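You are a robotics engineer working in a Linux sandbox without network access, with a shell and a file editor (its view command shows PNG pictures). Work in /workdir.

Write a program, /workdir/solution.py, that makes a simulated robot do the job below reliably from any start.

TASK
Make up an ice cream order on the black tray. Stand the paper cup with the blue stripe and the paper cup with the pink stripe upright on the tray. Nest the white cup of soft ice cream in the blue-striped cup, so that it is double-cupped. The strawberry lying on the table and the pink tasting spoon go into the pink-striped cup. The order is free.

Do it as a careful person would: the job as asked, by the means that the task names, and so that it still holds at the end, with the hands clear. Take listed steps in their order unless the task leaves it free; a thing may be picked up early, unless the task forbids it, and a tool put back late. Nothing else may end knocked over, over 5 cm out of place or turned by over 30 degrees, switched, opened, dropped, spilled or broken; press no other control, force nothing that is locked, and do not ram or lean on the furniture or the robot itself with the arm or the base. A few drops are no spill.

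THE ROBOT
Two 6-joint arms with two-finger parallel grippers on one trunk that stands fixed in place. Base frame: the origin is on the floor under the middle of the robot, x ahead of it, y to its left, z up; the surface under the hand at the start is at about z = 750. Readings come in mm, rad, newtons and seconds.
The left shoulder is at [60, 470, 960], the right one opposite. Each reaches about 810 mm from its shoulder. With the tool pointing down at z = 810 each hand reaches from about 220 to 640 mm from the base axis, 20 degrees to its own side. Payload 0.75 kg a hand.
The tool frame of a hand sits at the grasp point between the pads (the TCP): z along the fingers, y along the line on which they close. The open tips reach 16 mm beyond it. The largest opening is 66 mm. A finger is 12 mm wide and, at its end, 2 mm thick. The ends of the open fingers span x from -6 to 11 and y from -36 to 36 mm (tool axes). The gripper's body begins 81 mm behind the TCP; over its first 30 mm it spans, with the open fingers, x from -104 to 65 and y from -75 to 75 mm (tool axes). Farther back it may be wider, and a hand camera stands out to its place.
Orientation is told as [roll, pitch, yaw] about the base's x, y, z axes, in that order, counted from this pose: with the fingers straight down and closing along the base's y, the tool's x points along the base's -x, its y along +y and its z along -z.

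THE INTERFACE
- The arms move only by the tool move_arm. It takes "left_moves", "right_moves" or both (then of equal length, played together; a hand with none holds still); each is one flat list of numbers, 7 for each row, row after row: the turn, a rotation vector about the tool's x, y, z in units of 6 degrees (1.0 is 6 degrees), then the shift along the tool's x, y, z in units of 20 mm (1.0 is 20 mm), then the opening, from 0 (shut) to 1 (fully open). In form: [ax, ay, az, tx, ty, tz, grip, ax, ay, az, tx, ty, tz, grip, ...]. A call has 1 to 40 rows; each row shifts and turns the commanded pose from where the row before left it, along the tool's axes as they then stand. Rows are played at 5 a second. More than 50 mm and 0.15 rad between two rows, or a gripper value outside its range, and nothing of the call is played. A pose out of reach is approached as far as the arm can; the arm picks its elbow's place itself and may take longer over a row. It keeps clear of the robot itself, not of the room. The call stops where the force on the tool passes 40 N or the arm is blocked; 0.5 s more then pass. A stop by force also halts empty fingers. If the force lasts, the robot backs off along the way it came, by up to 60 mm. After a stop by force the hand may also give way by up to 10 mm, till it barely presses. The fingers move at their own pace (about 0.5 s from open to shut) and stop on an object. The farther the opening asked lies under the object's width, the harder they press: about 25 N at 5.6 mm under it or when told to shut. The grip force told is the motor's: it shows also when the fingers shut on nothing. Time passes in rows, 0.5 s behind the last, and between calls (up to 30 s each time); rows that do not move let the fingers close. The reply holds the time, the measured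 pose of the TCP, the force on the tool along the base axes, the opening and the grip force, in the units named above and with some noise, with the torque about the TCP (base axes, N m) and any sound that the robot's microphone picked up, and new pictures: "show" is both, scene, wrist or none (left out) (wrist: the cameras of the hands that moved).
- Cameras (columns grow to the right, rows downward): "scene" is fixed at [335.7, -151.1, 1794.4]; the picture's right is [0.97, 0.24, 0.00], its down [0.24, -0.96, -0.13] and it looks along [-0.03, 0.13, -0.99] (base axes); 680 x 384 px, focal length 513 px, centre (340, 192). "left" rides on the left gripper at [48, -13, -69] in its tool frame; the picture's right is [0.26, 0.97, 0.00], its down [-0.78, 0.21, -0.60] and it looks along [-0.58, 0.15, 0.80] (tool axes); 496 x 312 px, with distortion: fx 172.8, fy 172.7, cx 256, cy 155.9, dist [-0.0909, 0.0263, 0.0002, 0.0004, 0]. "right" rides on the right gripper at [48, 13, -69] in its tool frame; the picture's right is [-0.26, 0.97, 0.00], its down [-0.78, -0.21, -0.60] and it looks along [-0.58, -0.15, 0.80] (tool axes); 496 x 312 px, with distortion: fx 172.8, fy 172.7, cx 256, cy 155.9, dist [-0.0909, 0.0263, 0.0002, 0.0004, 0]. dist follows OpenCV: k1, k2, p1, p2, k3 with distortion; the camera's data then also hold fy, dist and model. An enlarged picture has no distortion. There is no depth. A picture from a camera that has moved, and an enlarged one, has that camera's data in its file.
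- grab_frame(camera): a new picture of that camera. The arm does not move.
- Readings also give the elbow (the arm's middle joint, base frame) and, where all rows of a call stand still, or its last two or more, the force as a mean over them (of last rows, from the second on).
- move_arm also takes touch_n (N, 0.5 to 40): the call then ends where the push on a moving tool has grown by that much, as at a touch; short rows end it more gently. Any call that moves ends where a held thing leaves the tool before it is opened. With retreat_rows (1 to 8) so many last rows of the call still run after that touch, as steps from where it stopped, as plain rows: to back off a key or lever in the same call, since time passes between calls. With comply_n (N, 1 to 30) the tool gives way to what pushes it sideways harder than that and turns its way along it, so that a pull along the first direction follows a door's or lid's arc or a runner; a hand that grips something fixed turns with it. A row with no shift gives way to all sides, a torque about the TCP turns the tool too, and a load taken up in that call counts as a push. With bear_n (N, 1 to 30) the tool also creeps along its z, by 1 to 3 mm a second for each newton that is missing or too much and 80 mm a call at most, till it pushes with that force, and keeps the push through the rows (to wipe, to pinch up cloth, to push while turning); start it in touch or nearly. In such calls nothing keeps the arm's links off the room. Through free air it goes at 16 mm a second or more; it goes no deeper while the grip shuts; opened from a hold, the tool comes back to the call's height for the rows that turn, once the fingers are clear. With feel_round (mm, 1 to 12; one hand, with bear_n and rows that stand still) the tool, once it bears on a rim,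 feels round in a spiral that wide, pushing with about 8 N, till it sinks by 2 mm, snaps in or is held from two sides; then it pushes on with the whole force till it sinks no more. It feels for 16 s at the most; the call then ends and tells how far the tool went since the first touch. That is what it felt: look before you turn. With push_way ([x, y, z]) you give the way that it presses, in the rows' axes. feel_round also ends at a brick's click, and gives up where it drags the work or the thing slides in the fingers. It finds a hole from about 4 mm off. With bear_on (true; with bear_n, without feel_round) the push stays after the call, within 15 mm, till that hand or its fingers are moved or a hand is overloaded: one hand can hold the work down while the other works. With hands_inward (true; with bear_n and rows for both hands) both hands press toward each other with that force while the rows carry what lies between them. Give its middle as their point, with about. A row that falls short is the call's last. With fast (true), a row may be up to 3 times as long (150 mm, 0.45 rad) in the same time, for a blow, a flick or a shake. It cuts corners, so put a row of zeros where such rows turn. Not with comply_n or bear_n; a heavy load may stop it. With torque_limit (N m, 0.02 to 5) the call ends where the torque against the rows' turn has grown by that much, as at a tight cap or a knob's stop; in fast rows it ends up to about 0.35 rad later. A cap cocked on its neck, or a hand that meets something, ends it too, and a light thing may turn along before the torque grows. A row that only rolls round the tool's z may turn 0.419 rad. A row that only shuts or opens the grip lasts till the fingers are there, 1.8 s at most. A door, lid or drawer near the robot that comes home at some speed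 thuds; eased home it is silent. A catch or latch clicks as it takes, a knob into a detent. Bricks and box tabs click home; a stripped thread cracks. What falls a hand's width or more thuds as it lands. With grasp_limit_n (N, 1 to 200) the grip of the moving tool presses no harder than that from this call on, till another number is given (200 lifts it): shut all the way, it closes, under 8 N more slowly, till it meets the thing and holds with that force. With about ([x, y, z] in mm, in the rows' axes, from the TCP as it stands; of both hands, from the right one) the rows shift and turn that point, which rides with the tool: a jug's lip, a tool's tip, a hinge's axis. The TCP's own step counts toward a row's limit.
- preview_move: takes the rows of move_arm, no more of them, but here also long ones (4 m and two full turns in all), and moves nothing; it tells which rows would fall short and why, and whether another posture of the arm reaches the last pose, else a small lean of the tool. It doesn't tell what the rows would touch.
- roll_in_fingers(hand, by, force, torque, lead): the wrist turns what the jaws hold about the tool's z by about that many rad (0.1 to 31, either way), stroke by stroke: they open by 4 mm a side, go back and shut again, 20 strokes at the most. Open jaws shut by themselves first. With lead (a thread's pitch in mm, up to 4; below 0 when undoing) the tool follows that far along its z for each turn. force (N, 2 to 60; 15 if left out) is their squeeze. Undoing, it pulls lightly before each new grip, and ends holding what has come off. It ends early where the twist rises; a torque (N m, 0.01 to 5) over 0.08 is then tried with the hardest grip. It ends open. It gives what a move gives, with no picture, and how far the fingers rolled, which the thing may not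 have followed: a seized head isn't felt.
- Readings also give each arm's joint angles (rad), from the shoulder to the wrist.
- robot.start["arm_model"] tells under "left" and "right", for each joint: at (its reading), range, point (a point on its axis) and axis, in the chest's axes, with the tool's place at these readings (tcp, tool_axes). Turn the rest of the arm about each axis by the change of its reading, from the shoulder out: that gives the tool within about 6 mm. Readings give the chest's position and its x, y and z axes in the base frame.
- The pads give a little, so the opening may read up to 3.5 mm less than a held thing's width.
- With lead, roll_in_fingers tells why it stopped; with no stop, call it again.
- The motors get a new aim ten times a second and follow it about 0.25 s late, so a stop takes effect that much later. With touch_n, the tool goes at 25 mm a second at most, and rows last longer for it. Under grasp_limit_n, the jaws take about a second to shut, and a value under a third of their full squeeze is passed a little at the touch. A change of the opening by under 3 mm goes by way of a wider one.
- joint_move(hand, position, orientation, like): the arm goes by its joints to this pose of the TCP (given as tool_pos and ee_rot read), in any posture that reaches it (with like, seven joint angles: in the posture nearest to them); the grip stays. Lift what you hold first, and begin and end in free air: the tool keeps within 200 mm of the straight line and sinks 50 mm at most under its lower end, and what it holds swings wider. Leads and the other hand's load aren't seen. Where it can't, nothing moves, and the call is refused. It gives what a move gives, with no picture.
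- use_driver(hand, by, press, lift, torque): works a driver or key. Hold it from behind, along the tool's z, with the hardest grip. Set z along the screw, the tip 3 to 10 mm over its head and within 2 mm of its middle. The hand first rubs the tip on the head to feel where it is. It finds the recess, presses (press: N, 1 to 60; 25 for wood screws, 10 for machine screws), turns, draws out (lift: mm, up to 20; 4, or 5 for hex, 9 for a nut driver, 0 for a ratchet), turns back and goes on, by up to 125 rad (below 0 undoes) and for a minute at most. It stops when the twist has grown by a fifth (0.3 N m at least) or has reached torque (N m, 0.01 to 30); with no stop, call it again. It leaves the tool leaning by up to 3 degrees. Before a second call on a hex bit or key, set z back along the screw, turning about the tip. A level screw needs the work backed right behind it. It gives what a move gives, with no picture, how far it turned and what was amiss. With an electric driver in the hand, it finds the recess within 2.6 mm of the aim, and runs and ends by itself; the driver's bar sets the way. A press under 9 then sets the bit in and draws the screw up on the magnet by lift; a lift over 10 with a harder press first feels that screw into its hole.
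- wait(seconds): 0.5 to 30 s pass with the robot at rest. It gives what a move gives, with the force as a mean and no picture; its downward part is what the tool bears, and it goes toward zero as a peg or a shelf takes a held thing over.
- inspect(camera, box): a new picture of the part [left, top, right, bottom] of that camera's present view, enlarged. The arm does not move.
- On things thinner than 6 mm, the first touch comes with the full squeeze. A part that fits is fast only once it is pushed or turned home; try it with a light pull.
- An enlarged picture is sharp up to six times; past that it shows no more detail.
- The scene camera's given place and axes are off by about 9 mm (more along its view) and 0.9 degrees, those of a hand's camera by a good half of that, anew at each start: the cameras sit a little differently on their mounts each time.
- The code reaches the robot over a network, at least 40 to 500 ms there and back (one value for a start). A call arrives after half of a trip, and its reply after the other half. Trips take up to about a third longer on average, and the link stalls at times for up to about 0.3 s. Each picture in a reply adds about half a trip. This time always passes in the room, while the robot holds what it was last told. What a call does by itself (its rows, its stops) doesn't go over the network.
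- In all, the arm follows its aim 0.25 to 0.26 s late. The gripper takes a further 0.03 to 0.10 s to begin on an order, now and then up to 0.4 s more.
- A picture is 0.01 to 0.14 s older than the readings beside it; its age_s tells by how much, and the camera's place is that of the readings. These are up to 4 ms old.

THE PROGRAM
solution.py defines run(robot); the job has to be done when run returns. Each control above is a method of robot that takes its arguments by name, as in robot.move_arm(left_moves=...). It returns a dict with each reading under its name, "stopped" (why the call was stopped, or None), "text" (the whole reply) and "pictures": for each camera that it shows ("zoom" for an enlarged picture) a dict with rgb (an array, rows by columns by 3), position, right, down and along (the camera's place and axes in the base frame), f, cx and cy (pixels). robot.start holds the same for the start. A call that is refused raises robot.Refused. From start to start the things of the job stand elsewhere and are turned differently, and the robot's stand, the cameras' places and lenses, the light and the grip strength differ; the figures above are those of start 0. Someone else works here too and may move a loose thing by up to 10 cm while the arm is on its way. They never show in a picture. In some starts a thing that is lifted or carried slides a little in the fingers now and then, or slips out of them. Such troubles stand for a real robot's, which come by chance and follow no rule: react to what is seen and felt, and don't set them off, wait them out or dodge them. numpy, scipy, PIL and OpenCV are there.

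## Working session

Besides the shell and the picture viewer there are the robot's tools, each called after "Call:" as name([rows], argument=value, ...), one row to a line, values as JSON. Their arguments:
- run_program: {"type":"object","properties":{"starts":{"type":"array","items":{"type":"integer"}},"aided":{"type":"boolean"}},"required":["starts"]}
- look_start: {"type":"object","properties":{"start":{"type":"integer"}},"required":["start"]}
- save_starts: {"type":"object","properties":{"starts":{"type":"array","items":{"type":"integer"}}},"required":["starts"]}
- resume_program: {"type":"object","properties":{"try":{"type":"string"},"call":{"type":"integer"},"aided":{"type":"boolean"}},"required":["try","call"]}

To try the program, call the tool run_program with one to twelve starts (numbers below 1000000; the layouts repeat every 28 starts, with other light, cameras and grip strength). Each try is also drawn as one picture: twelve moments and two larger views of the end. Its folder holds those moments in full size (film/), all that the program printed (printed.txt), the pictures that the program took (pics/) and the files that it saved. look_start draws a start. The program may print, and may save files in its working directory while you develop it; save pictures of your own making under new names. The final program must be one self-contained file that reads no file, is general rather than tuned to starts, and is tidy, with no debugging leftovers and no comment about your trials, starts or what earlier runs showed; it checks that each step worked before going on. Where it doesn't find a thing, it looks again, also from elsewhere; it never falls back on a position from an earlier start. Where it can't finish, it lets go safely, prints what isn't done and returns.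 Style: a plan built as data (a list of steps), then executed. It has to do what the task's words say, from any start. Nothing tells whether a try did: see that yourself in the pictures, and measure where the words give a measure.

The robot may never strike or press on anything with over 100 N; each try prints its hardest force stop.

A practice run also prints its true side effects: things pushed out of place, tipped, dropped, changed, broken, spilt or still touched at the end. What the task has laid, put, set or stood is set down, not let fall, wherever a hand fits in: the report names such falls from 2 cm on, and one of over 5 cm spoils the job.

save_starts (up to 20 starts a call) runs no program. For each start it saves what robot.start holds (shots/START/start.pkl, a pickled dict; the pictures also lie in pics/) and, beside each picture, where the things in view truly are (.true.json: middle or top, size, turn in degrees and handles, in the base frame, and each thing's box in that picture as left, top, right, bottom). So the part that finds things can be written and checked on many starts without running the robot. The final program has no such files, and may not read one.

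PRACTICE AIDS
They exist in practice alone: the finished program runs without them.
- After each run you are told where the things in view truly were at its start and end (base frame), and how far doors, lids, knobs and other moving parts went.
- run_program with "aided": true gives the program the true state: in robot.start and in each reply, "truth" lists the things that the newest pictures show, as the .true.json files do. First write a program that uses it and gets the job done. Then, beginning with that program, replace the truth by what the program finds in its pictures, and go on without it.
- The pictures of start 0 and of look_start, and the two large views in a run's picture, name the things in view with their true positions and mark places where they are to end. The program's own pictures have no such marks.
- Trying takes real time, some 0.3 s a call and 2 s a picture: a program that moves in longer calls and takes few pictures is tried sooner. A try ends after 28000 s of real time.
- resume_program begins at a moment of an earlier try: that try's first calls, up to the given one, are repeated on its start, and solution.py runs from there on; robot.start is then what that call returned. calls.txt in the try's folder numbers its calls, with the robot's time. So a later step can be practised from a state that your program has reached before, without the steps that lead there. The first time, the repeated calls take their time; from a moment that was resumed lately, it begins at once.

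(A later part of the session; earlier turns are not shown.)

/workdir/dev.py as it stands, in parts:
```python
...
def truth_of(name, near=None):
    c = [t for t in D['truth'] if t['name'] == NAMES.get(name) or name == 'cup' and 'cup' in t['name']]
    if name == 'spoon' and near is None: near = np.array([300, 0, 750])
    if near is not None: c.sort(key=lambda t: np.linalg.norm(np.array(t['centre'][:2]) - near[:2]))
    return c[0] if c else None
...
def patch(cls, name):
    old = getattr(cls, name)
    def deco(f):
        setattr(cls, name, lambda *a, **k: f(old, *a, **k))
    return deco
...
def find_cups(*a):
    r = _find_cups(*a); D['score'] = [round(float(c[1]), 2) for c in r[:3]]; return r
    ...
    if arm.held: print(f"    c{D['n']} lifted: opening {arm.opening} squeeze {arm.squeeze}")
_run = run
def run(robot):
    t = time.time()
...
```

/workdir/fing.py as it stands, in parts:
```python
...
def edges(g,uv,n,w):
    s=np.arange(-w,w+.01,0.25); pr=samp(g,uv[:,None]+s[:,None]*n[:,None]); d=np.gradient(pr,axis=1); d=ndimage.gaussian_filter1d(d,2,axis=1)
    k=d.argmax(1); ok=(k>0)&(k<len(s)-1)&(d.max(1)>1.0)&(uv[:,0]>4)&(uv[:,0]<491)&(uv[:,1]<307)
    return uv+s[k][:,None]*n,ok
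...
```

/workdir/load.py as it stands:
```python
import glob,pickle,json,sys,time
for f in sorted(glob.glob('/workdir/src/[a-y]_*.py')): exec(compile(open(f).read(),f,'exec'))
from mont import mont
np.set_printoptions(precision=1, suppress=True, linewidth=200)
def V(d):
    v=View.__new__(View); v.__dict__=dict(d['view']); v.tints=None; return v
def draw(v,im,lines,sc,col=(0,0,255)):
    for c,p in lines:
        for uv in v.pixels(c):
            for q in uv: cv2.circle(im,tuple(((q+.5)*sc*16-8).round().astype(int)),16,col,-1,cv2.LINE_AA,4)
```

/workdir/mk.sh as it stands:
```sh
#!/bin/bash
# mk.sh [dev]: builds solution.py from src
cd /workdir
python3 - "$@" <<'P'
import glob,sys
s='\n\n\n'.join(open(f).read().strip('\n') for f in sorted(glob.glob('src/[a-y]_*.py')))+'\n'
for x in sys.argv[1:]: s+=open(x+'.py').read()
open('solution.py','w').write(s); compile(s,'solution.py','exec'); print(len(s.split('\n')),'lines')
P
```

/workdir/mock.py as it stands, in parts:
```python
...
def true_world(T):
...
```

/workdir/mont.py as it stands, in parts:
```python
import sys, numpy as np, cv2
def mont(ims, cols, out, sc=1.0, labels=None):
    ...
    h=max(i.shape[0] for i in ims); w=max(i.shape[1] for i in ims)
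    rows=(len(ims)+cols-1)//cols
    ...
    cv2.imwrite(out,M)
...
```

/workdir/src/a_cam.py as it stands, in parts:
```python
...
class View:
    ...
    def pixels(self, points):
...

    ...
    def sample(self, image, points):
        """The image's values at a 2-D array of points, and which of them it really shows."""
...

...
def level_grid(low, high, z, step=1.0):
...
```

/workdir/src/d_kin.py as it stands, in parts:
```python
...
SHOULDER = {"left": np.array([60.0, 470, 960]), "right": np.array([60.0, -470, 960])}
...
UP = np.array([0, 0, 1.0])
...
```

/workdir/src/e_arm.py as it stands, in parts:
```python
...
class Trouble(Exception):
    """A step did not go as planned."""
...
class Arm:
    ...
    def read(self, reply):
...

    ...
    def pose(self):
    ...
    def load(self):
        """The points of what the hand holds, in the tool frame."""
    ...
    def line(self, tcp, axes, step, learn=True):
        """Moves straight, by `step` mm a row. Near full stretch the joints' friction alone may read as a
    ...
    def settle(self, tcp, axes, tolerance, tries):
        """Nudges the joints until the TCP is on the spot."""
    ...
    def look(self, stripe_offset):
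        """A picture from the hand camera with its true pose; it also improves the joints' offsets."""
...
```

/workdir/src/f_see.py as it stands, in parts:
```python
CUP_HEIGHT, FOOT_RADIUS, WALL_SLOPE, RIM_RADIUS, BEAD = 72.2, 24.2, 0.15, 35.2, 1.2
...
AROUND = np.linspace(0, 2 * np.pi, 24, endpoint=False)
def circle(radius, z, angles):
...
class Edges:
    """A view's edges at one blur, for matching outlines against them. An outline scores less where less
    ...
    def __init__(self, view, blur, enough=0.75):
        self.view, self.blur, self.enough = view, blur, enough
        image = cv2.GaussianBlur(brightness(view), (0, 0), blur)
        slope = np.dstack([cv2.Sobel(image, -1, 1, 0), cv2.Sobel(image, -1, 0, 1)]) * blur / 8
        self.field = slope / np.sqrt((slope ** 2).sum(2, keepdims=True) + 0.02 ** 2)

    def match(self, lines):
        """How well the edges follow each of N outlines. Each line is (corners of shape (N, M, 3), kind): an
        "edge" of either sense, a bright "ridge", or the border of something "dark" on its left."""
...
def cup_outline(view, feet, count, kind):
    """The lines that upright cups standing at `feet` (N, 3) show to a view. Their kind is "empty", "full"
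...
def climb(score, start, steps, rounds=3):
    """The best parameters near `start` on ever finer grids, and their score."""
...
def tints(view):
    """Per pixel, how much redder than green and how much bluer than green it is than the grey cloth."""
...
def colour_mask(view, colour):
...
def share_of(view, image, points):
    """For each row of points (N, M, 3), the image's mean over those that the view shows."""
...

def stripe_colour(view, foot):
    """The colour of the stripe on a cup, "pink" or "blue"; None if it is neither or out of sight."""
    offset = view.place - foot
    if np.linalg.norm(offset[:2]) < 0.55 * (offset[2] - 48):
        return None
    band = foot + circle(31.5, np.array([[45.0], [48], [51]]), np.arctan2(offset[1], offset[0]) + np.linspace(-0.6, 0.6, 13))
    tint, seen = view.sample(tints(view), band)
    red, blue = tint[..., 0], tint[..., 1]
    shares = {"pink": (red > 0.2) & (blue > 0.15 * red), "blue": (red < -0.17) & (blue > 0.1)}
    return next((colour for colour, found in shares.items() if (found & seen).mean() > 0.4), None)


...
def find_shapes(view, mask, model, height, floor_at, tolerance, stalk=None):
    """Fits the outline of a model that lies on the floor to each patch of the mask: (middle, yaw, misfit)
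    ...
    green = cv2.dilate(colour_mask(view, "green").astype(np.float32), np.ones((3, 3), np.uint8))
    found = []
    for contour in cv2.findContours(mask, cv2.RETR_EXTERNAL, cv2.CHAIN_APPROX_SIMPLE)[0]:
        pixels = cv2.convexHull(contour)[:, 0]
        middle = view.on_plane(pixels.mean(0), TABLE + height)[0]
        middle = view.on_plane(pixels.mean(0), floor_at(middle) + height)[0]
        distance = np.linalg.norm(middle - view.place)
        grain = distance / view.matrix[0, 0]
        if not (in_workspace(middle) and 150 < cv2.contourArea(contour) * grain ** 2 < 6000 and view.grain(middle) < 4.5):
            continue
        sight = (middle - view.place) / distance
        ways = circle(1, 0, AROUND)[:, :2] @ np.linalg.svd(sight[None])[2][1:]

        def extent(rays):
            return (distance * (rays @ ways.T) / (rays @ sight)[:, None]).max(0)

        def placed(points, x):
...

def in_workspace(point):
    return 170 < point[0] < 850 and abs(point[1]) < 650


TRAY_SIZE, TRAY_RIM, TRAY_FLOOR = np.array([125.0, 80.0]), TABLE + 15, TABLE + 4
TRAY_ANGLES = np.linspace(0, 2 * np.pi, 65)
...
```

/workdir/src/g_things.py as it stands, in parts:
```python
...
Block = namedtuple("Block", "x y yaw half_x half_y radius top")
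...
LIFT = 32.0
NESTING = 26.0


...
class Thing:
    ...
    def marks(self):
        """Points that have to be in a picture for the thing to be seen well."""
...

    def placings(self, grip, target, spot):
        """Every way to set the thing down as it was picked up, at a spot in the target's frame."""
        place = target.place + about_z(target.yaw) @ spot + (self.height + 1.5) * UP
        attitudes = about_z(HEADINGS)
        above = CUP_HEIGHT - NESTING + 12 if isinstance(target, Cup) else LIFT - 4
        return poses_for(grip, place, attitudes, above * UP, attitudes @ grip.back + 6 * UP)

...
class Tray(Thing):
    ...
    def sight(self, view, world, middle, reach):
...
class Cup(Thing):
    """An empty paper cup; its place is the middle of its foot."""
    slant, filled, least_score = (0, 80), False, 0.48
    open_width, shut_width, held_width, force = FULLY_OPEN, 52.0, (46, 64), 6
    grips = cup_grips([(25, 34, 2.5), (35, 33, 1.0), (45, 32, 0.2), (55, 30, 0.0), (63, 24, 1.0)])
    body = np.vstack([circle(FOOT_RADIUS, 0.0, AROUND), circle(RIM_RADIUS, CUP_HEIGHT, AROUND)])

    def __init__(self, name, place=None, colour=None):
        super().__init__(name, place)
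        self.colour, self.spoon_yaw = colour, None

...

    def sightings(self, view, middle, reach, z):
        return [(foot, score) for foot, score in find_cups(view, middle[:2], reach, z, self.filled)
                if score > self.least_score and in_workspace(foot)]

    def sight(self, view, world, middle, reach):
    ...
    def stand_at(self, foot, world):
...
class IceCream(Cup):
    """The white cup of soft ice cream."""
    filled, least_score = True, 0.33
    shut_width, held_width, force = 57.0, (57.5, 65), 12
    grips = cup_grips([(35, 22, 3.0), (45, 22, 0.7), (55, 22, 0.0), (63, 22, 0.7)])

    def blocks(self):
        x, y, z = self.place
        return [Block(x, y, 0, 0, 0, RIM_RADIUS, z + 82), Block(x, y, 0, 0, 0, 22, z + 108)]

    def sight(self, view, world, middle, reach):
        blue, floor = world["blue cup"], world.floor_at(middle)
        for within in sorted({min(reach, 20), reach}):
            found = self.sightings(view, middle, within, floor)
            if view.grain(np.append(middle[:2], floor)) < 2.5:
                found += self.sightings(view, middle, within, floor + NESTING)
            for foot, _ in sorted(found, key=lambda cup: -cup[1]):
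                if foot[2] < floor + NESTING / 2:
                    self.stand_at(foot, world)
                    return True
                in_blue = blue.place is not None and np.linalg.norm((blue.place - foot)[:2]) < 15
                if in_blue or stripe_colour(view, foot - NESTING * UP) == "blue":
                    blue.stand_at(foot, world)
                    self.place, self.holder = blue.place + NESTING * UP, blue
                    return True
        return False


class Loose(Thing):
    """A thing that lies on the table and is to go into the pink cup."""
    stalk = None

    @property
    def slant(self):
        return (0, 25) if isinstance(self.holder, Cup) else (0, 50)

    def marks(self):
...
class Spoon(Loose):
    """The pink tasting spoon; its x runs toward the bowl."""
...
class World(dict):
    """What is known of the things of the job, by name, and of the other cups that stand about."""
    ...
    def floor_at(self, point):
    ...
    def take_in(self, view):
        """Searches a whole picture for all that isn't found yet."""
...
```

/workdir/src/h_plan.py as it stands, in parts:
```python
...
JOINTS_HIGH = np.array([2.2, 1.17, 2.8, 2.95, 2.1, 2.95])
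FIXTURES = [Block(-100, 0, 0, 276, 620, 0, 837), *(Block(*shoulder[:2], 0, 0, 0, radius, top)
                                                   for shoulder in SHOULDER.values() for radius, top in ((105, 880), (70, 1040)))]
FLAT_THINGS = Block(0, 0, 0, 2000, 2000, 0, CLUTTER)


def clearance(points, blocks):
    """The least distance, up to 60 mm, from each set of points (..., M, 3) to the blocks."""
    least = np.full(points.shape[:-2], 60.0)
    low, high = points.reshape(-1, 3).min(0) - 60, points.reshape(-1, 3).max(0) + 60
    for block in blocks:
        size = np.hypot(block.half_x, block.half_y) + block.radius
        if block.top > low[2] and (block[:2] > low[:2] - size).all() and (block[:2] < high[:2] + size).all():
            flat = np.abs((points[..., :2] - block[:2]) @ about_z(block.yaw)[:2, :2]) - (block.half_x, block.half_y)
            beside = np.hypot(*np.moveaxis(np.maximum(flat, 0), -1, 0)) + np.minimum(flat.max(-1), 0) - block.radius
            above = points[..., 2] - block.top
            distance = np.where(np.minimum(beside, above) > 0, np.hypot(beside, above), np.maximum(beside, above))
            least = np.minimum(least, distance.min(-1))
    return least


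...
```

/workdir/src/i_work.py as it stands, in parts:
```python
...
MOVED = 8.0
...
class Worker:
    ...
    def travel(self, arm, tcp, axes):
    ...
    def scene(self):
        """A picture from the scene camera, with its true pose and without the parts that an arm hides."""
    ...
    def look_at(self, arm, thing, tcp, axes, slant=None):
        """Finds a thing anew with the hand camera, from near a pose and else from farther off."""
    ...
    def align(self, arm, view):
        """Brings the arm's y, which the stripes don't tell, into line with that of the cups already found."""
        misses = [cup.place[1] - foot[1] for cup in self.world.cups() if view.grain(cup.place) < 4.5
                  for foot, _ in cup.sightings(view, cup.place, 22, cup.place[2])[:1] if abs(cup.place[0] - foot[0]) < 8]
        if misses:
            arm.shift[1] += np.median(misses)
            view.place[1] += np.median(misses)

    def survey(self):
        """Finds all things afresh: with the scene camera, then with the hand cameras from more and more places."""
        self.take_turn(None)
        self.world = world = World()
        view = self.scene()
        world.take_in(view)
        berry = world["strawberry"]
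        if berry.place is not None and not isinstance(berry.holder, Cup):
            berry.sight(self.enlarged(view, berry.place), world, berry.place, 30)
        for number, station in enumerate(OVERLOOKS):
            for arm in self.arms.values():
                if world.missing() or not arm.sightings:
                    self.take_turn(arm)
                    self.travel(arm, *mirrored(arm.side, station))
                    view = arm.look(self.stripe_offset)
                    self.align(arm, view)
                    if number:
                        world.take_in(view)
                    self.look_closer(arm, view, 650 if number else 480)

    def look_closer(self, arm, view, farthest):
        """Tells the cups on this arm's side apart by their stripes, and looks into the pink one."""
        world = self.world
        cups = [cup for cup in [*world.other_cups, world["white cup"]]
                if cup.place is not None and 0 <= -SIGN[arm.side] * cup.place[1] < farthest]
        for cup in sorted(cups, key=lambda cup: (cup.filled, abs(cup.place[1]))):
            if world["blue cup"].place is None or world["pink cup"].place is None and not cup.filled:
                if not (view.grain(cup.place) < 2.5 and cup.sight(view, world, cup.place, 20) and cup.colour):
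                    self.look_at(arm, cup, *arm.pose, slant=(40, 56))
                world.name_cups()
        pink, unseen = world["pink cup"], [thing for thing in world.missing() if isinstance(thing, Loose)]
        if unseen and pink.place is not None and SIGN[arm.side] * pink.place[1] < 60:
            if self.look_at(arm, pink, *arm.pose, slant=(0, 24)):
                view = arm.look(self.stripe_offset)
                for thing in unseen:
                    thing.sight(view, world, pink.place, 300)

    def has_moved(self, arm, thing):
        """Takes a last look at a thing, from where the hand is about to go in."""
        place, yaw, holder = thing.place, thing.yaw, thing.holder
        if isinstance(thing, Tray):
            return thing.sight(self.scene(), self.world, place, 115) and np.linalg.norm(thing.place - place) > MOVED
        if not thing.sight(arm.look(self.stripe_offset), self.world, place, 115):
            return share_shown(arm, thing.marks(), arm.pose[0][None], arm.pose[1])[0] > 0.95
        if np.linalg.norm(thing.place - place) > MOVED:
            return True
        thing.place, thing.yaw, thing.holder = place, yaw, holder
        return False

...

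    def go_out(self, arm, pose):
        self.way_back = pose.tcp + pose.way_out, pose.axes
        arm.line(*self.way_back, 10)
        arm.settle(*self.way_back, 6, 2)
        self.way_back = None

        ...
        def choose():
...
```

```bash
cd /workdir; python3 - <<'E'
p='src/g_things.py'; s=open(p).read()
s=s.replace("NESTING = 26.0\n","")
s=s.replace('slant, filled, least_score = (0, 80), False, 0.48','slant, kind, least_score = (0, 80), "empty", 0.48')
s=s.replace('''    def sightings(self, view, middle, reach, z):
        return [(foot, score) for foot, score in find_cups(view, middle[:2], reach, z, self.filled)
                if score > self.least_score and in_workspace(foot)]
''','''    def sightings(self, view, middle, reach, z, kind=None):
        return [(foot, score) for foot, score in find_cups(view, middle[:2], reach, z, kind or self.kind)
                if score > self.least_score and in_workspace(foot)]

    def shows_in_place(self, view):
        foot, score = fit_cup(Edges(view, 0.9, 0.12), self.place, self.kind, 1.2)
        return score > 0.4 and np.linalg.norm(foot - self.place) < 5.5
''')
s=s.replace('    filled, least_score = True, 0.33\n','    slant, kind, least_score = (32, 80), "full", 0.42\n')
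a=s.index('        blue, floor = world["blue cup"]'); b=s.index('class Loose')
s=s[:a]+'''        floor = world.floor_at(middle)
        for within in sorted({min(reach, 20), reach}):
            found = [(score, foot, False) for foot, score in self.sightings(view, middle, within, floor)]
            found += [(score + 0.2, foot, True) for foot, score in self.sightings(view, middle, within, floor, "double")
                      if stripe_colour(view, foot) == "blue"]
            if found:
                _, foot, nested = max(found, key=lambda cup: cup[0])
                self.stand_at(foot, world)
                if nested:
                    world["blue cup"].stand_at(foot, world)
                    self.place, self.holder = self.place + NESTING * UP, world["blue cup"]
                return True
        return False


'''+s[b:]
s=s.replace('''    def placings(self, grip, target, spot):
        return self.into''','''    def shows_in_place(self, view):
        inner = self.place + 0.7 * (self.marks() - self.place)
        coloured, seen = view.sample(colour_mask(view, self.colour).astype(np.float32), inner[None])
        return seen.mean() > 0.15 and coloured[seen].mean() > 0.55

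    def placings(self, grip, target, spot):
        return self.into''')
open(p,'w').write(s)

p='src/h_plan.py'; s=open(p).read()
a=s.index('FIXTURES ='); b=s.index('FLAT_THINGS =')
s=s[:a]+s[b:]
s=s.replace('''def clearance(points''','''def fixtures(arm):
    """The plate that the arms stand on, and their feet."""
    x, y, _ = arm.shift
    return [Block(x - 100, y, 0, 276, 620, 0, 837)] + [Block(*(shoulder[:2] + [x, y]), 0, 0, 0, radius, top)
                                                       for shoulder in SHOULDER.values() for radius, top in ((105, 880), (70, 1040))]


def clearance(points''').replace('FIXTURES','fixtures(arm)')
open(p,'w').write(s)

p='src/i_work.py'; s=open(p).read()
s=s.replace("key=lambda cup: (cup.filled, abs(cup.place[1]))","key=lambda cup: (isinstance(cup, IceCream), abs(cup.place[1]))")
s=s.replace('''world["pink cup"].place is None and not cup.filled:''','''world["pink cup"].place is None and cup.kind == "empty":''')
a=s.index('    def has_moved'); b=s.index('    def go_out')
s=s[:a]+'''    def in_place(self, arm, thing):
        """Takes a last look at a thing, from where the hand is about to go in."""
        if isinstance(thing, Tray):
            place = thing.place
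            return thing.sight(self.scene(), self.world, place, 0) and np.linalg.norm(thing.place - place) < MOVED
        return thing is self.world["table"] or thing.shows_in_place(arm.look(self.stripe_offset))

    def close_in(self, arm, thing, choose):
        """Goes in to the pose at a thing that `choose` finds best. It looks on the way, and goes back to look
        again if the last look doesn't show the thing in its place."""
        def choice():
            result = choose()
            if result.cost == np.inf:
                raise Trouble(f"the {arm.side} hand can't get at the {thing.name}")
            return result, result.pose

        for attempt in range(4):
            (best, pose), before, unmoved = choice(), thing.place, False
            if isinstance(thing, (Cup, Loose)):
                if not self.look_at(arm, thing, pose.tcp + pose.way_in, pose.axes):
                    raise Trouble(f"the {thing.name} is no longer where it was")
                (best, pose), unmoved = choice(), attempt and np.linalg.norm(thing.place - before) < MOVED
            self.travel(arm, pose.tcp + pose.way_in, pose.axes)
            arm.settle(pose.tcp + pose.way_in, pose.axes, 3, 2)
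            if self.in_place(arm, thing) or unmoved:
                self.way_back = pose.tcp + pose.way_in, pose.axes
                arm.line(pose.tcp, pose.axes, 9)
                arm.settle(pose.tcp, pose.axes, 1.5, 3)
                return best
        raise Trouble(f"the {thing.name} can't be seen in its place")

'''+s[b:]
open(p,'w').write(s)

p='dev.py'; s=open(p).read()
s=s.replace("_run = run\n",'''_fit_cup = fit_cup
def fit_cup(*a):
    r = _fit_cup(*a); D['fit'] = (r[0] - a[1], round(float(r[1]), 2)); return r
@patch(Worker, 'in_place')
def _(old, w, arm, thing):
    D['fit'] = None; r = old(w, arm, thing); t = truth_of(thing.name, thing.place)
    print(f"      in place {thing.name}: {r} {D['fit']}", t and (thing.place - t['centre'])[:2]); return r
_run = run
''')
open(p,'w').write(s)
E
cat > t.py <<'E'
from load import *
D=pickle.load(open('runs/012_start5/views.pkl','rb'))
rng=np.random.default_rng(0)
for k,cls,pl,yaw in ((9,Cup,[429.8,245.7,750],0),(14,Cup,[431.2,246.1,750],0),(17,Cup,[428.8,241.9,750],0),(21,Cup,[300.4,-110.6,750],0),(25,IceCream,[361.6,-294.1,750],0),(27,IceCream,[360.6,-294.8,750],0),(29,Cup,[568.1,-101.9,754],0),(7,Spoon,[332.4,75,753],-100),(12,Strawberry,[516.6,215.6,765],-117)):
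    v=V(D[k]); c=cls('x',np.array(pl,float)); c.yaw=np.radians(yaw)
    if cls in (Cup,IceCream): print(k,fit_cup(Edges(v,0.9,0.12),c.place,c.kind,1.2),end=' ')
    print(k,c.shows_in_place(v),end=' false rate by distance: ')
    for r in (8,15,30,60,90):
        n=0
        for a in AROUND:
            c.place=pl+circle(r,0,a); n+=c.shows_in_place(v)
        print(r,n,end='; ')
    print()
E
python3 t.py
cat > t2.py <<'E'
from mock import *
for d in pickle.load(open('w/scene.pkl','rb')):
    v=V(d); w=World(); t=time.time(); w.take_in(v); tw=true_world(d['truth'])
    out=[]
    for n in ('tray','white cup','spoon','strawberry'):
        a,b=w[n].place,tw[n].place
        out.append(f"{n[:3]} "+('-' if a is None and b is None else 'MISS' if a is None else 'UNLISTED' if b is None else f'{np.linalg.norm((a-b)[:2]):.0f}'))
    cups=[t['centre'] for t in d['truth'] if 'paper cup' in t['name']]
    print(d['name'],f'{time.time()-t:.1f}s',out,[n for n in ('pink cup','blue cup') if w[n].place is not None],[int(min(np.linalg.norm(c.place[:2]-x[:2]) for x in cups)) for c in w.cups() if c.kind=='empty'],len(cups))
E
python3 t2.py
```

```text
9 (array([430.1, 246.6, 749. ]), np.float64(0.898728745664856)) 9 True false rate by distance: 8 0; 15 0; 30 0; 60 1; 90 1; 
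14 (array([430.7, 246.1, 750.3]), np.float64(0.7770343409028321)) 14 True false rate by distance: 8 0; 15 0; 30 0; 60 0; 90 0; 
17 (array([429.8, 242.7, 751.4]), np.float64(0.662161084802124)) 17 True false rate by distance: 8 7; 15 1; 30 0; 60 0; 90 0; 
21 (array([ 300.9, -110.2,  751.6]), np.float64(0.6177370342063903)) 21 True false rate by distance: 8 7; 15 3; 30 0; 60 0; 90 1; 
25 (array([ 362.1, -295.5,  752. ]), np.float64(0.7028518028047476)) 25 True false rate by distance: 8 5; 15 4; 30 1; 60 0; 90 0; 
27 (array([ 360.6, -294.6,  750.8]), np.float64(0.5572431781005861)) 27 True false rate by distance: 8 3; 15 4; 30 0; 60 0; 90 0; 
29 (array([ 568.6, -102.6,  755.3]), np.float64(0.7990060102111818)) 29 True false rate by distance: 8 3; 15 0; 30 1; 60 0; 90 0; 
7 True false rate by distance: 8 18; 15 9; 30 1; 60 0; 90 0; 
12 True false rate by distance: 8 24; 15 2; 30 0; 60 0; 90 0; 
scene 0 16.5s ['tra 5', 'whi 3', 'spo 3', 'str 4'] [] [2] 2
scene 1 10.1s ['tra 6', 'whi 4', 'spo 4', 'str 3'] [] [2, 374, 2, 330] 2
scene 2 10.6s ['tra 16', 'whi 11', 'spo 15', 'str 18'] [] [14, 13] 2
scene 3 14.1s ['tra 3', 'whi MISS', 'spo 2', 'str 7'] [] [3, 1] 2
scene 4 11.2s ['tra 24', 'whi 7', 'spo 6', 'str 6'] [] [5, 4, 437, 407] 2
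scene 5 13.3s ['tra 9', 'whi 11', 'spo 11', 'str 9'] [] [10, 120, 11, 10] 3
scene 6 12.9s ['tra 8', 'whi 21', 'spo 8', 'str 8'] [] [9, 9] 2
scene 7 10.4s ['tra 3', 'whi 2', 'spo 3', 'str 4'] [] [2, 1] 2
scene 8 12.2s ['tra 8', 'whi 8', 'spo 5', 'str 8'] [] [344, 5, 301, 6] 2
scene 9 9.9s ['tra 13', 'whi 13', 'spo 12', 'str 8'] [] [371, 12, 13, 343] 2
scene 10 12.2s ['tra 3', 'whi 5', 'spo 5', 'str 6'] [] [1] 2
scene 11 11.4s ['tra 240', 'whi MISS', 'spo 11', 'str 10'] [] [344, 10, 349, 11] 2
scene 12 15.9s ['tra 6', 'whi 6', 'spo 5', 'str 1'] [] [5, 4] 2
scene 13 10.1s ['tra 7', 'whi 7', 'spo 7', 'str 12'] [] [102, 6, 6] 3
scene 14 11.3s ['tra MISS', 'whi 10', 'spo 10', 'str 13'] [] [10, 9] 2
scene 15 6.9s ['tra 3', 'whi MISS', 'spo 5', 'str 6'] [] [4, 4, 493, 466] 2
scene 16 11.1s ['tra 4', 'whi 3', 'spo 1', 'str 4'] [] [2, 413, 457, 3] 2
scene 17 7.7s ['tra 6', 'whi 3', 'spo 4', 'str 7'] [] [4, 3] 2
scene 18 7.3s ['tra 8', 'whi 6', 'spo 7', 'str 10'] [] [7, 372, 357, 4] 2
scene 19 7.4s ['tra 5', 'whi 5', 'spo 440', 'str 6'] [] [343, 2, 4, 402, 304, 434] 2
scene 20 5.8s ['tra 6', 'whi 22', 'spo 7', 'str 12'] [] [5, 560, 524, 6] 2
scene 21 6.2s ['tra 6', 'whi 4', 'spo 3', 'str 4'] [] [3, 4] 2
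scene 22 10.6s ['tra 14', 'whi 16', 'spo MISS', 'str 19'] [] [16, 16] 2
scene 23 12.2s ['tra 9', 'whi 9', 'spo 9', 'str 9'] [] [10, 8] 2
scene 24 8.8s ['tra 6', 'whi 7', 'spo MISS', 'str 6'] [] [5, 5] 2
scene 25 12.2s ['tra MISS', 'whi 7', 'spo MISS', 'str 10'] [] [7, 301, 329] 2
scene 26 9.4s ['tra 3', 'whi 3', 'spo 2', 'str 7'] [] [2, 4, 397, 358] 2
scene 27 9.0s ['tra 4', 'whi 5', 'spo 4', 'str 9'] [] [4, 3, 353, 397] 2
```

```bash
cd /workdir; cat > t2.py <<'E'
from mock import *
D=pickle.load(open('w/scene.pkl','rb')); ims=[]
for i,n in ((19,'spoon'),(6,'white cup'),(20,'white cup')):
    d=D[i]; v=V(d); w=World(); w.take_in(v); tw=true_world(d['truth'])
    print(w[n].place,tw[n].place)
    if n=='spoon': print(find_shapes(v,colour_mask(v,'pink'),Spoon.body,3,w.floor_at,2.5))
    u=v.pixels(w[n].place+[0,0,0 if n=='spoon' else 50]).astype(int); im=cv2.cvtColor(v.rgb,cv2.COLOR_RGB2BGR); im=cv2.copyMakeBorder(im,50,50,50,50,0)
    ims.append(im[u[1]:u[1]+100,u[0]:u[0]+100])
mont(ims,3,'t.png',4)
E
python3 t2.py
```

```text
[293.5 -40.7 753. ] [621. 253. 753.]
[(array([293.5, -40.7, 753. ]), np.float64(1.242553031530878), np.float64(0.40362609818630646))]
[ 376. -222.  750.] [ 368. -241.  750.]
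[ 273.4 -262.9  750. ] [ 290. -248.  750.]
```

View /workdir/t.png

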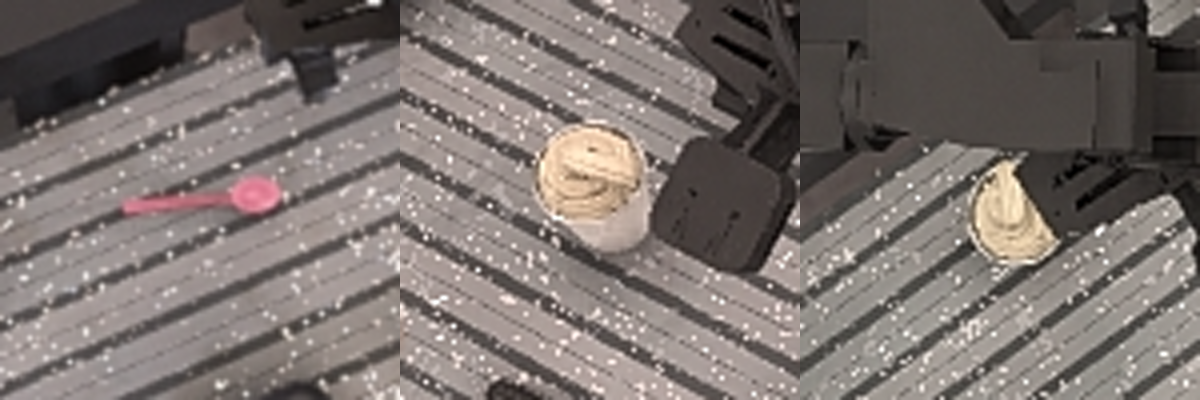

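```bash
cd /workdir; cat > t2.py <<'E'
from mock import *
D=pickle.load(open('w/scene.pkl','rb')); ims=[]
d=D[6]; v=V(d); tw=true_world(d['truth']); w=World(); w.take_in(v)
print([(c.place) for c in w.cups()],[c.place for c in tw.cups()], w['tray'].place-tw['tray'].place, w['spoon'].place-tw['spoon'].place)
print(find_cups(v,np.array([372,-235]),20,750,'full'))
im=cv2.resize(cv2.cvtColor(v.rgb,cv2.COLOR_RGB2BGR),None,fx=8,fy=8,interpolation=cv2.INTER_CUBIC)
draw(v,im,cup_outline(v,w['white cup'].place[None],64,'full'),8)
u=(v.pixels(w['white cup'].place+[0,0,50])*8).astype(int); cv2.imwrite('t.png',im[u[1]-250:u[1]+250,u[0]-250:u[0]+250])
E
python3 t2.py
```

```text
[array([ 376., -222.,  750.]), array([412.4, 378. , 750. ]), array([300.5,  17.9, 750. ])] [array([411., 369., 750.]), array([299.,   8., 750.]), array([ 368., -241.,  750.])] [1.8 7.6 0. ] [0. 8. 0.]
[(array([ 375.3, -223. ,  750. ]), np.float64(0.6456619203090668))]
```

View /workdir/t.png

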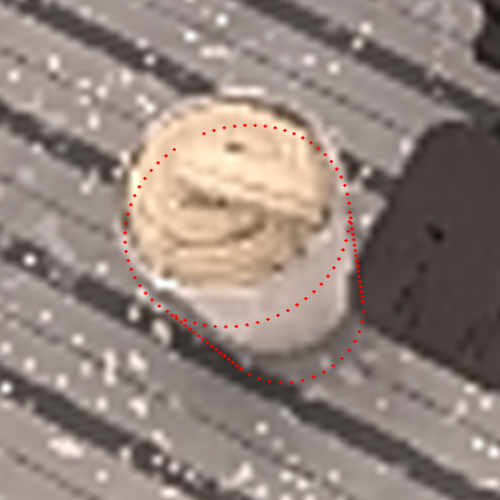

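```bash
cd /workdir; python3 - <<'E'
p='src/f_see.py'; s=open(p).read()
a=s.index('SWIRL ='); b=s.index('def stripe_colour')
s=s[:a]+'''def cup_score(edges, feet, kind, count):
    """How well cups of a kind at these feet agree with a picture, in outline and filling."""
    lines = cup_outline(edges.view, feet, count, kind)
    rim = lines[0][0][:, ::count // 10] - feet[:, None]
    swirl = feet[:, None] + np.concatenate([rim * [0.72, 0.72, 1] + 6 * UP, rim[:, ::2] * [0.3, 0.3, 1] + 15 * UP], 1)
    outline, creamy = edges.match(lines), share_of(edges.view, edges.cream, swirl)
    return outline - np.maximum(creamy - 0.4, 0) if kind == "empty" else (outline + 0.25) * np.minimum(creamy / 0.8, 1)


def fit_cup(edges, foot, kind, step):
    """The foot near a guess at which a cup scores best, and the score."""
    near = np.linalg.norm(foot - edges.view.place) < 1.8 * edges.view.matrix[0, 0]
    return climb(lambda feet: cup_score(edges, feet, kind, 60) - 0.002 * (feet[:, 2] - foot[2]) ** 2, foot, [step, step, 0.8 * near])


def find_cups(view, middle, reach, z, kind):
    """Upright cups of a kind that stand at height z within `reach` of `middle`: (foot, score) pairs, the
    best first."""
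    grain = np.linalg.norm(np.append(middle, z + CUP_HEIGHT) - view.place) / view.matrix[0, 0]
    step = max(3.0, 1.5 * grain)
    grid = level_grid(np.maximum(middle - reach, WORKSPACE[0]), np.minimum(middle + reach, WORKSPACE[1]), z, step)
    coarse, fine = Edges(view, np.clip(0.55 * step / grain, 0.8, 2.5)), Edges(view, 0.9)
    scores = np.array([cup_score(coarse, row, kind, 20) for row in grid])
    peaks = np.argwhere((scores == ndimage.maximum_filter(scores, 5)) & (scores > 0.15))
    found = [fit_cup(fine, grid[peak], kind, step / 2) for peak in sorted(map(tuple, peaks), key=lambda peak: -scores[peak])[:16]]
    found.sort(key=lambda cup: -cup[1])
    return [cup for k, cup in enumerate(found) if all(np.linalg.norm(cup[0] - other[0]) > 60 for other in found[:k])]


'''+s[b:]
s=s.replace('''        self.field = slope / np.sqrt((slope ** 2).sum(2, keepdims=True) + 0.02 ** 2)
''','''        self.field = slope / np.sqrt((slope ** 2).sum(2, keepdims=True) + 0.02 ** 2)
        red, blue = np.moveaxis(tints(view), -1, 0)
        self.cream = np.float32(np.clip((-blue - 0.06) / 0.06, 0, 1) * (red < 0.19) * (view.rgb.max(2) > 80))
''')
s=s.replace('''def in_workspace(point):
    return 170 < point[0] < 850 and abs(point[1]) < 650


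''','')
s=s.replace("if not (in_workspace(middle) and 150 <","inside = (WORKSPACE[0] < middle[:2]).all() and (middle[:2] < WORKSPACE[1]).all()\n        if not (inside and 150 <")
s=s.replace("NESTING = 26.0\n","NESTING = 26.0\nWORKSPACE = np.array([[170.0, -650], [850, 650]])\n")
open(p,'w').write(s)
p='src/g_things.py'; s=open(p).read()
s=s.replace('''        return [(foot, score) for foot, score in find_cups(view, middle[:2], reach, z, kind or self.kind)
                if score > self.least_score and in_workspace(foot)]
''','''        return [cup for cup in find_cups(view, middle[:2], reach, z, kind or self.kind) if cup[1] > self.least_score]
''')
a=s.index('        floor = world.floor_at(middle)\n        for within'); b=s.index('class Loose')
s=s[:a]+'''        floor = world.floor_at(middle)
        found = [(score, foot, False) for foot, score in self.sightings(view, middle, reach, floor)]
        found += [(score + 0.2, foot, True) for foot, score in self.sightings(view, middle, reach, floor, "double")
                  if stripe_colour(view, foot) == "blue"]
        if found:
            _, foot, nested = max(found, key=lambda cup: cup[0])
            self.stand_at(foot, world)
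            if nested:
                world["blue cup"].stand_at(foot, world)
                self.place, self.holder = self.place + NESTING * UP, world["blue cup"]
        return bool(found)


'''+s[b:]
s=s.replace("return score > 0.4 and np.linalg.norm(foot - self.place) < 5.5","return score > self.least_score - 0.05 and np.linalg.norm(foot - self.place) < 5.5")
s=s.replace('(32, 80), "full", 0.42','(32, 80), "full", 0.5')
open(p,'w').write(s)
E
cat > t.py <<'E'
from load import *
D=pickle.load(open('runs/012_start5/views.pkl','rb'))
off=np.array([10.5,2.5])
for d in D:
    v=V(d)
    for t in d['truth']:
        if 'white' in t['name']:
            if t['foot_top_z'][0]>785: continue
            c=np.array(t['centre'][:2])+off; z=754 if t['foot_top_z'][0]>752 else 750
            o=v.place-np.append(c,z+36); sl=np.degrees(np.arctan2(np.hypot(*o[:2]),o[2]))
            if np.linalg.norm(o)>450 and 'scene' not in d['name']: continue
            r=[find_cups(v,c+[4,-3],115,z,k)[:2] for k in ('full','double')]
            if r[0] or r[1]: print(d['name'],'NESTED' if t['foot_top_z'][0]>770 else 'single',f'd {np.linalg.norm(o):.0f} s {sl:.0f}',[(x[0][0]-np.append(c,z),[round(float(y[1]),2) for y in x],stripe_colour(v,x[0][0])) if x else None for x in r])
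for d in pickle.load(open('w/scene.pkl','rb')):
    v=V(d); r=find_cups(v,np.array([500,0]),700,750,'full'); t=[t['centre'] for t in d['truth'] if 'white' in t['name']]; c=find_cups(v,np.array([500,0]),700,750,'empty'); tc=np.array([t['centre'] for t in d['truth'] if 'paper cup' in t['name']])
    o=[x for x in ((f[:2]-tc[np.linalg.norm(tc[:,:2]-f[:2],axis=1).argmin(),:2]) for f,s in c if s>0.48) if abs(x).max()<30]
    print(d['name'],[round(float(x[1]),2) for x in r[:3]],r and t and r[0][0][:2]-t[0][:2]-np.mean(o,0),[round(float(x[1]),2) for x in c[:7]])
E
time python3 t.py
```

```text
0 c3 scene single d 993 s 22 [(array([-0. , -0.3,  0. ]), [0.73], None), (array([8.6, 7.9, 0. ]), [0.45], None)]
4 c11 right single d 279 s 27 [(array([ 0.2, -0.3,  0. ]), [0.96], None), (array([ 0.8, -0.8,  0. ]), [0.48], None)]
5 c13 right single d 265 s 53 [(array([ -0.1, -39.9,  -1.1]), [0.18], None), None]
18 c64 scene single d 993 s 22 [(array([-0.3, -0.3,  0. ]), [0.74], None), (array([8.3, 7.3, 0. ]), [0.46], None)]
19 c72 left single d 375 s 77 [(array([  1., -70.,   0.]), [0.45, 0.23], None), (array([58.4, -2.3,  0. ]), [0.21, 0.19], None)]
24 c94 right single d 164 s 64 [(array([0. , 0.9, 0.9]), [0.89], None), (array([-29.4,  28.9,   0.3]), [0.22, 0.19], None)]
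25 c96 right single d 149 s 78 [(array([ 0.8, -1.5,  2.2]), [0.99, 0.25], None), (array([-48.2, 109.6,  -2.8]), [0.46], None)]
26 c98 right single d 179 s 65 [(array([-0.9, -0.1,  0.4]), [1.03], None), (array([ 65.4, -42.7,  -2.1]), [0.26, 0.19], None)]
27 c100 right single d 148 s 79 [(array([-1.5, -0.1,  0.7]), [0.82], None), (array([-58.5,  48.5,  -1.5]), [0.54, 0.48], None)]
30 c115 right NESTED d 179 s 57 [(array([14.4, 66.1,  3.3]), [0.5], None), (array([ 0. ,  0.5, -0.3]), [1.08], 'blue')]
31 c117 scene NESTED d 920 s 6 [(array([-2. ,  0.2,  0. ]), [0.83], None), (array([0.2, 0.9, 0. ]), [0.85], None)]
34 c124 right NESTED d 393 s 63 [(array([62.1, 38.2,  0. ]), [0.6], None), (array([0.8, 0.7, 0. ]), [0.88], 'blue')]
35 c126 right NESTED d 322 s 56 [(array([43.6, 22.8,  0. ]), [0.57], None), (array([-0.4,  0.5,  0. ]), [0.93], 'blue')]
36 c128 right NESTED d 272 s 47 [(array([19.6,  9.3,  0. ]), [0.65], None), (array([ 2.3,  2. , -1.9]), [0.83], 'blue')]
37 c129 right NESTED d 272 s 47 [(array([33.6,  6.7,  0. ]), [0.67], None), (array([ 1.7,  2.6, -1.3]), [0.82], 'blue')]
41 c139 right NESTED d 339 s 41 [(array([21.5, 19.6,  0. ]), [0.47], None), (array([-0.8,  0.3,  0. ]), [0.56], None)]
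42 c141 right NESTED d 308 s 37 [(array([-1.5,  2.4,  0. ]), [0.77], 'blue'), (array([-1.3,  2.2,  0. ]), [0.93], 'blue')]
46 c151 right NESTED d 400 s 51 [(array([38.9, -4.5,  0. ]), [0.7], None), (array([0.4, 0.2, 0. ]), [0.71], 'blue')]
47 c153 right NESTED d 322 s 48 [(array([0.2, 2. , 0. ]), [0.63], 'blue'), (array([0. , 2.2, 0. ]), [0.94], 'blue')]
52 c165 right NESTED d 320 s 56 [(array([51.5, 25.6,  0. ]), [0.59], None), (array([0. , 2.9, 0. ]), [0.91], 'blue')]
scene 0 [0.83, 0.22] [-0.3  0.5] [0.75, 0.4, 0.3, 0.29, 0.28, 0.28, 0.27]
scene 1 [0.45, 0.19, 0.17] [0.4 0.8] [0.83, 0.79, 0.77, 0.73, 0.29, 0.28, 0.28]
scene 2 [0.38, 0.25, 0.15] [0.3 0.9] [0.64, 0.62, 0.34, 0.32, 0.32, 0.31, 0.3]
scene 3 [0.29, 0.16] [ 3.7 -1.5] [0.78, 0.69, 0.32, 0.32, 0.32, 0.27, 0.27]
scene 4 [0.72, 0.17] [ 3.6 -0.9] [0.73, 0.72, 0.67, 0.64, 0.64, 0.62, 0.38]
scene 5 [0.64, 0.19, 0.17] [-0.6  0.6] [0.84, 0.83, 0.8, 0.7, 0.67, 0.67, 0.3]
scene 6 [0.65, 0.18] [5.8 7.8] [0.89, 0.78, 0.3, 0.3, 0.3, 0.27, 0.27]
scene 7 [0.71] [0.6 0.5] [0.81, 0.78, 0.3, 0.28, 0.28, 0.28, 0.27]
scene 8 [0.82, 0.23, 0.22] [0.3 1.1] [0.81, 0.77, 0.7, 0.7, 0.7, 0.69, 0.3]
scene 9 [0.74, 0.25, 0.2] [-0.2  0.1] [0.79, 0.79, 0.71, 0.71, 0.66, 0.64, 0.31]
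scene 10 [0.46] [5.2 9.5] [0.5, 0.36, 0.35, 0.34, 0.31, 0.3, 0.29]
scene 11 [0.2, 0.16] [  99.4 -188.9] [0.8, 0.8, 0.69, 0.69, 0.35, 0.33, 0.32]
scene 12 [0.84] [-0.3  0.7] [0.72, 0.68, 0.33, 0.31, 0.31, 0.28, 0.28]
scene 13 [0.56, 0.23] [-0.4  1.5] [0.67, 0.63, 0.56, 0.41, 0.34, 0.31, 0.29]
scene 14 [0.69, 0.2] [0.6 0.3] [0.82, 0.8, 0.33, 0.32, 0.26, 0.25, 0.25]
scene 15 [0.17, 0.16] [ 131.2 -100.5] [0.82, 0.79, 0.71, 0.65, 0.62, 0.58, 0.39]
scene 16 [0.66, 0.16] [-0.6  0.2] [0.78, 0.72, 0.69, 0.53, 0.32, 0.32, 0.3]
scene 17 [0.72, 0.19] [-0.5  0.5] [0.84, 0.76, 0.29, 0.29, 0.28, 0.28, 0.26]
scene 18 [0.78, 0.18, 0.17] [-0.2  0.9] [0.81, 0.78, 0.74, 0.74, 0.67, 0.61, 0.3]
scene 19 [0.59, 0.2, 0.19] [-0.6  1. ] [0.8, 0.8, 0.77, 0.68, 0.67, 0.62, 0.29]
scene 20 [0.36, 0.2, 0.2] [-2.  -0.4] [0.83, 0.75, 0.7, 0.56, 0.41, 0.32, 0.32]
scene 21 [0.55] [ 2.  -0.3] [0.81, 0.78, 0.47, 0.37, 0.33, 0.32, 0.29]
scene 22 [0.91, 0.18] [1.1 0.9] [0.88, 0.72, 0.45, 0.33, 0.3, 0.26, 0.26]
scene 23 [0.83, 0.18, 0.16] [-1.   0.4] [0.78, 0.7, 0.34, 0.3, 0.3, 0.29, 0.27]
scene 24 [0.68] [ 1.1 -2.1] [0.8, 0.69, 0.38, 0.36, 0.3, 0.28, 0.28]
scene 25 [0.63, 0.18] [ 1.1 -0.1] [0.73, 0.69, 0.61, 0.33, 0.33, 0.29, 0.28]
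scene 26 [0.73, 0.19] [ 0.1 -0.2] [0.82, 0.76, 0.75, 0.69, 0.3, 0.27, 0.26]
scene 27 [0.78] [0.  1.8] [0.8, 0.65, 0.64, 0.62, 0.36, 0.31, 0.29]
real	1m52.853s
user	1m52.297s
sys	0m0.736s
```

```bash
cd /workdir; python3 - <<'E'
p='src/g_things.py'; s=open(p).read()
s=s.replace("return score > self.least_score - 0.05 and np.linalg.norm(foot - self.place) < 5.5","return score > 0.45 and np.linalg.norm(foot - self.place) < 5.5")
s=s.replace('(32, 80), "full", 0.5','(32, 80), "full", 0.36')
open(p,'w').write(s)
p='src/i_work.py'; s=open(p).read()
a=s.index('        misses = [cup.place[1]'); b=s.index('    def survey')
s=s[:a]+'''        for kind in ("empty", "full"):
            misses = [cup.place[1] - foot[1] for cup in self.world.cups() if cup.kind == kind and view.grain(cup.place) < 4.5
                      for foot, _ in cup.sightings(view, cup.place, 22, cup.place[2])[:1] if abs(cup.place[0] - foot[0]) < 8]
            if misses:
                arm.shift[1] += np.median(misses)
                view.place[1] += np.median(misses)
                return

'''+s[b:]
open(p,'w').write(s)
E
./mk.sh dev
```

```text
1611 lines
```

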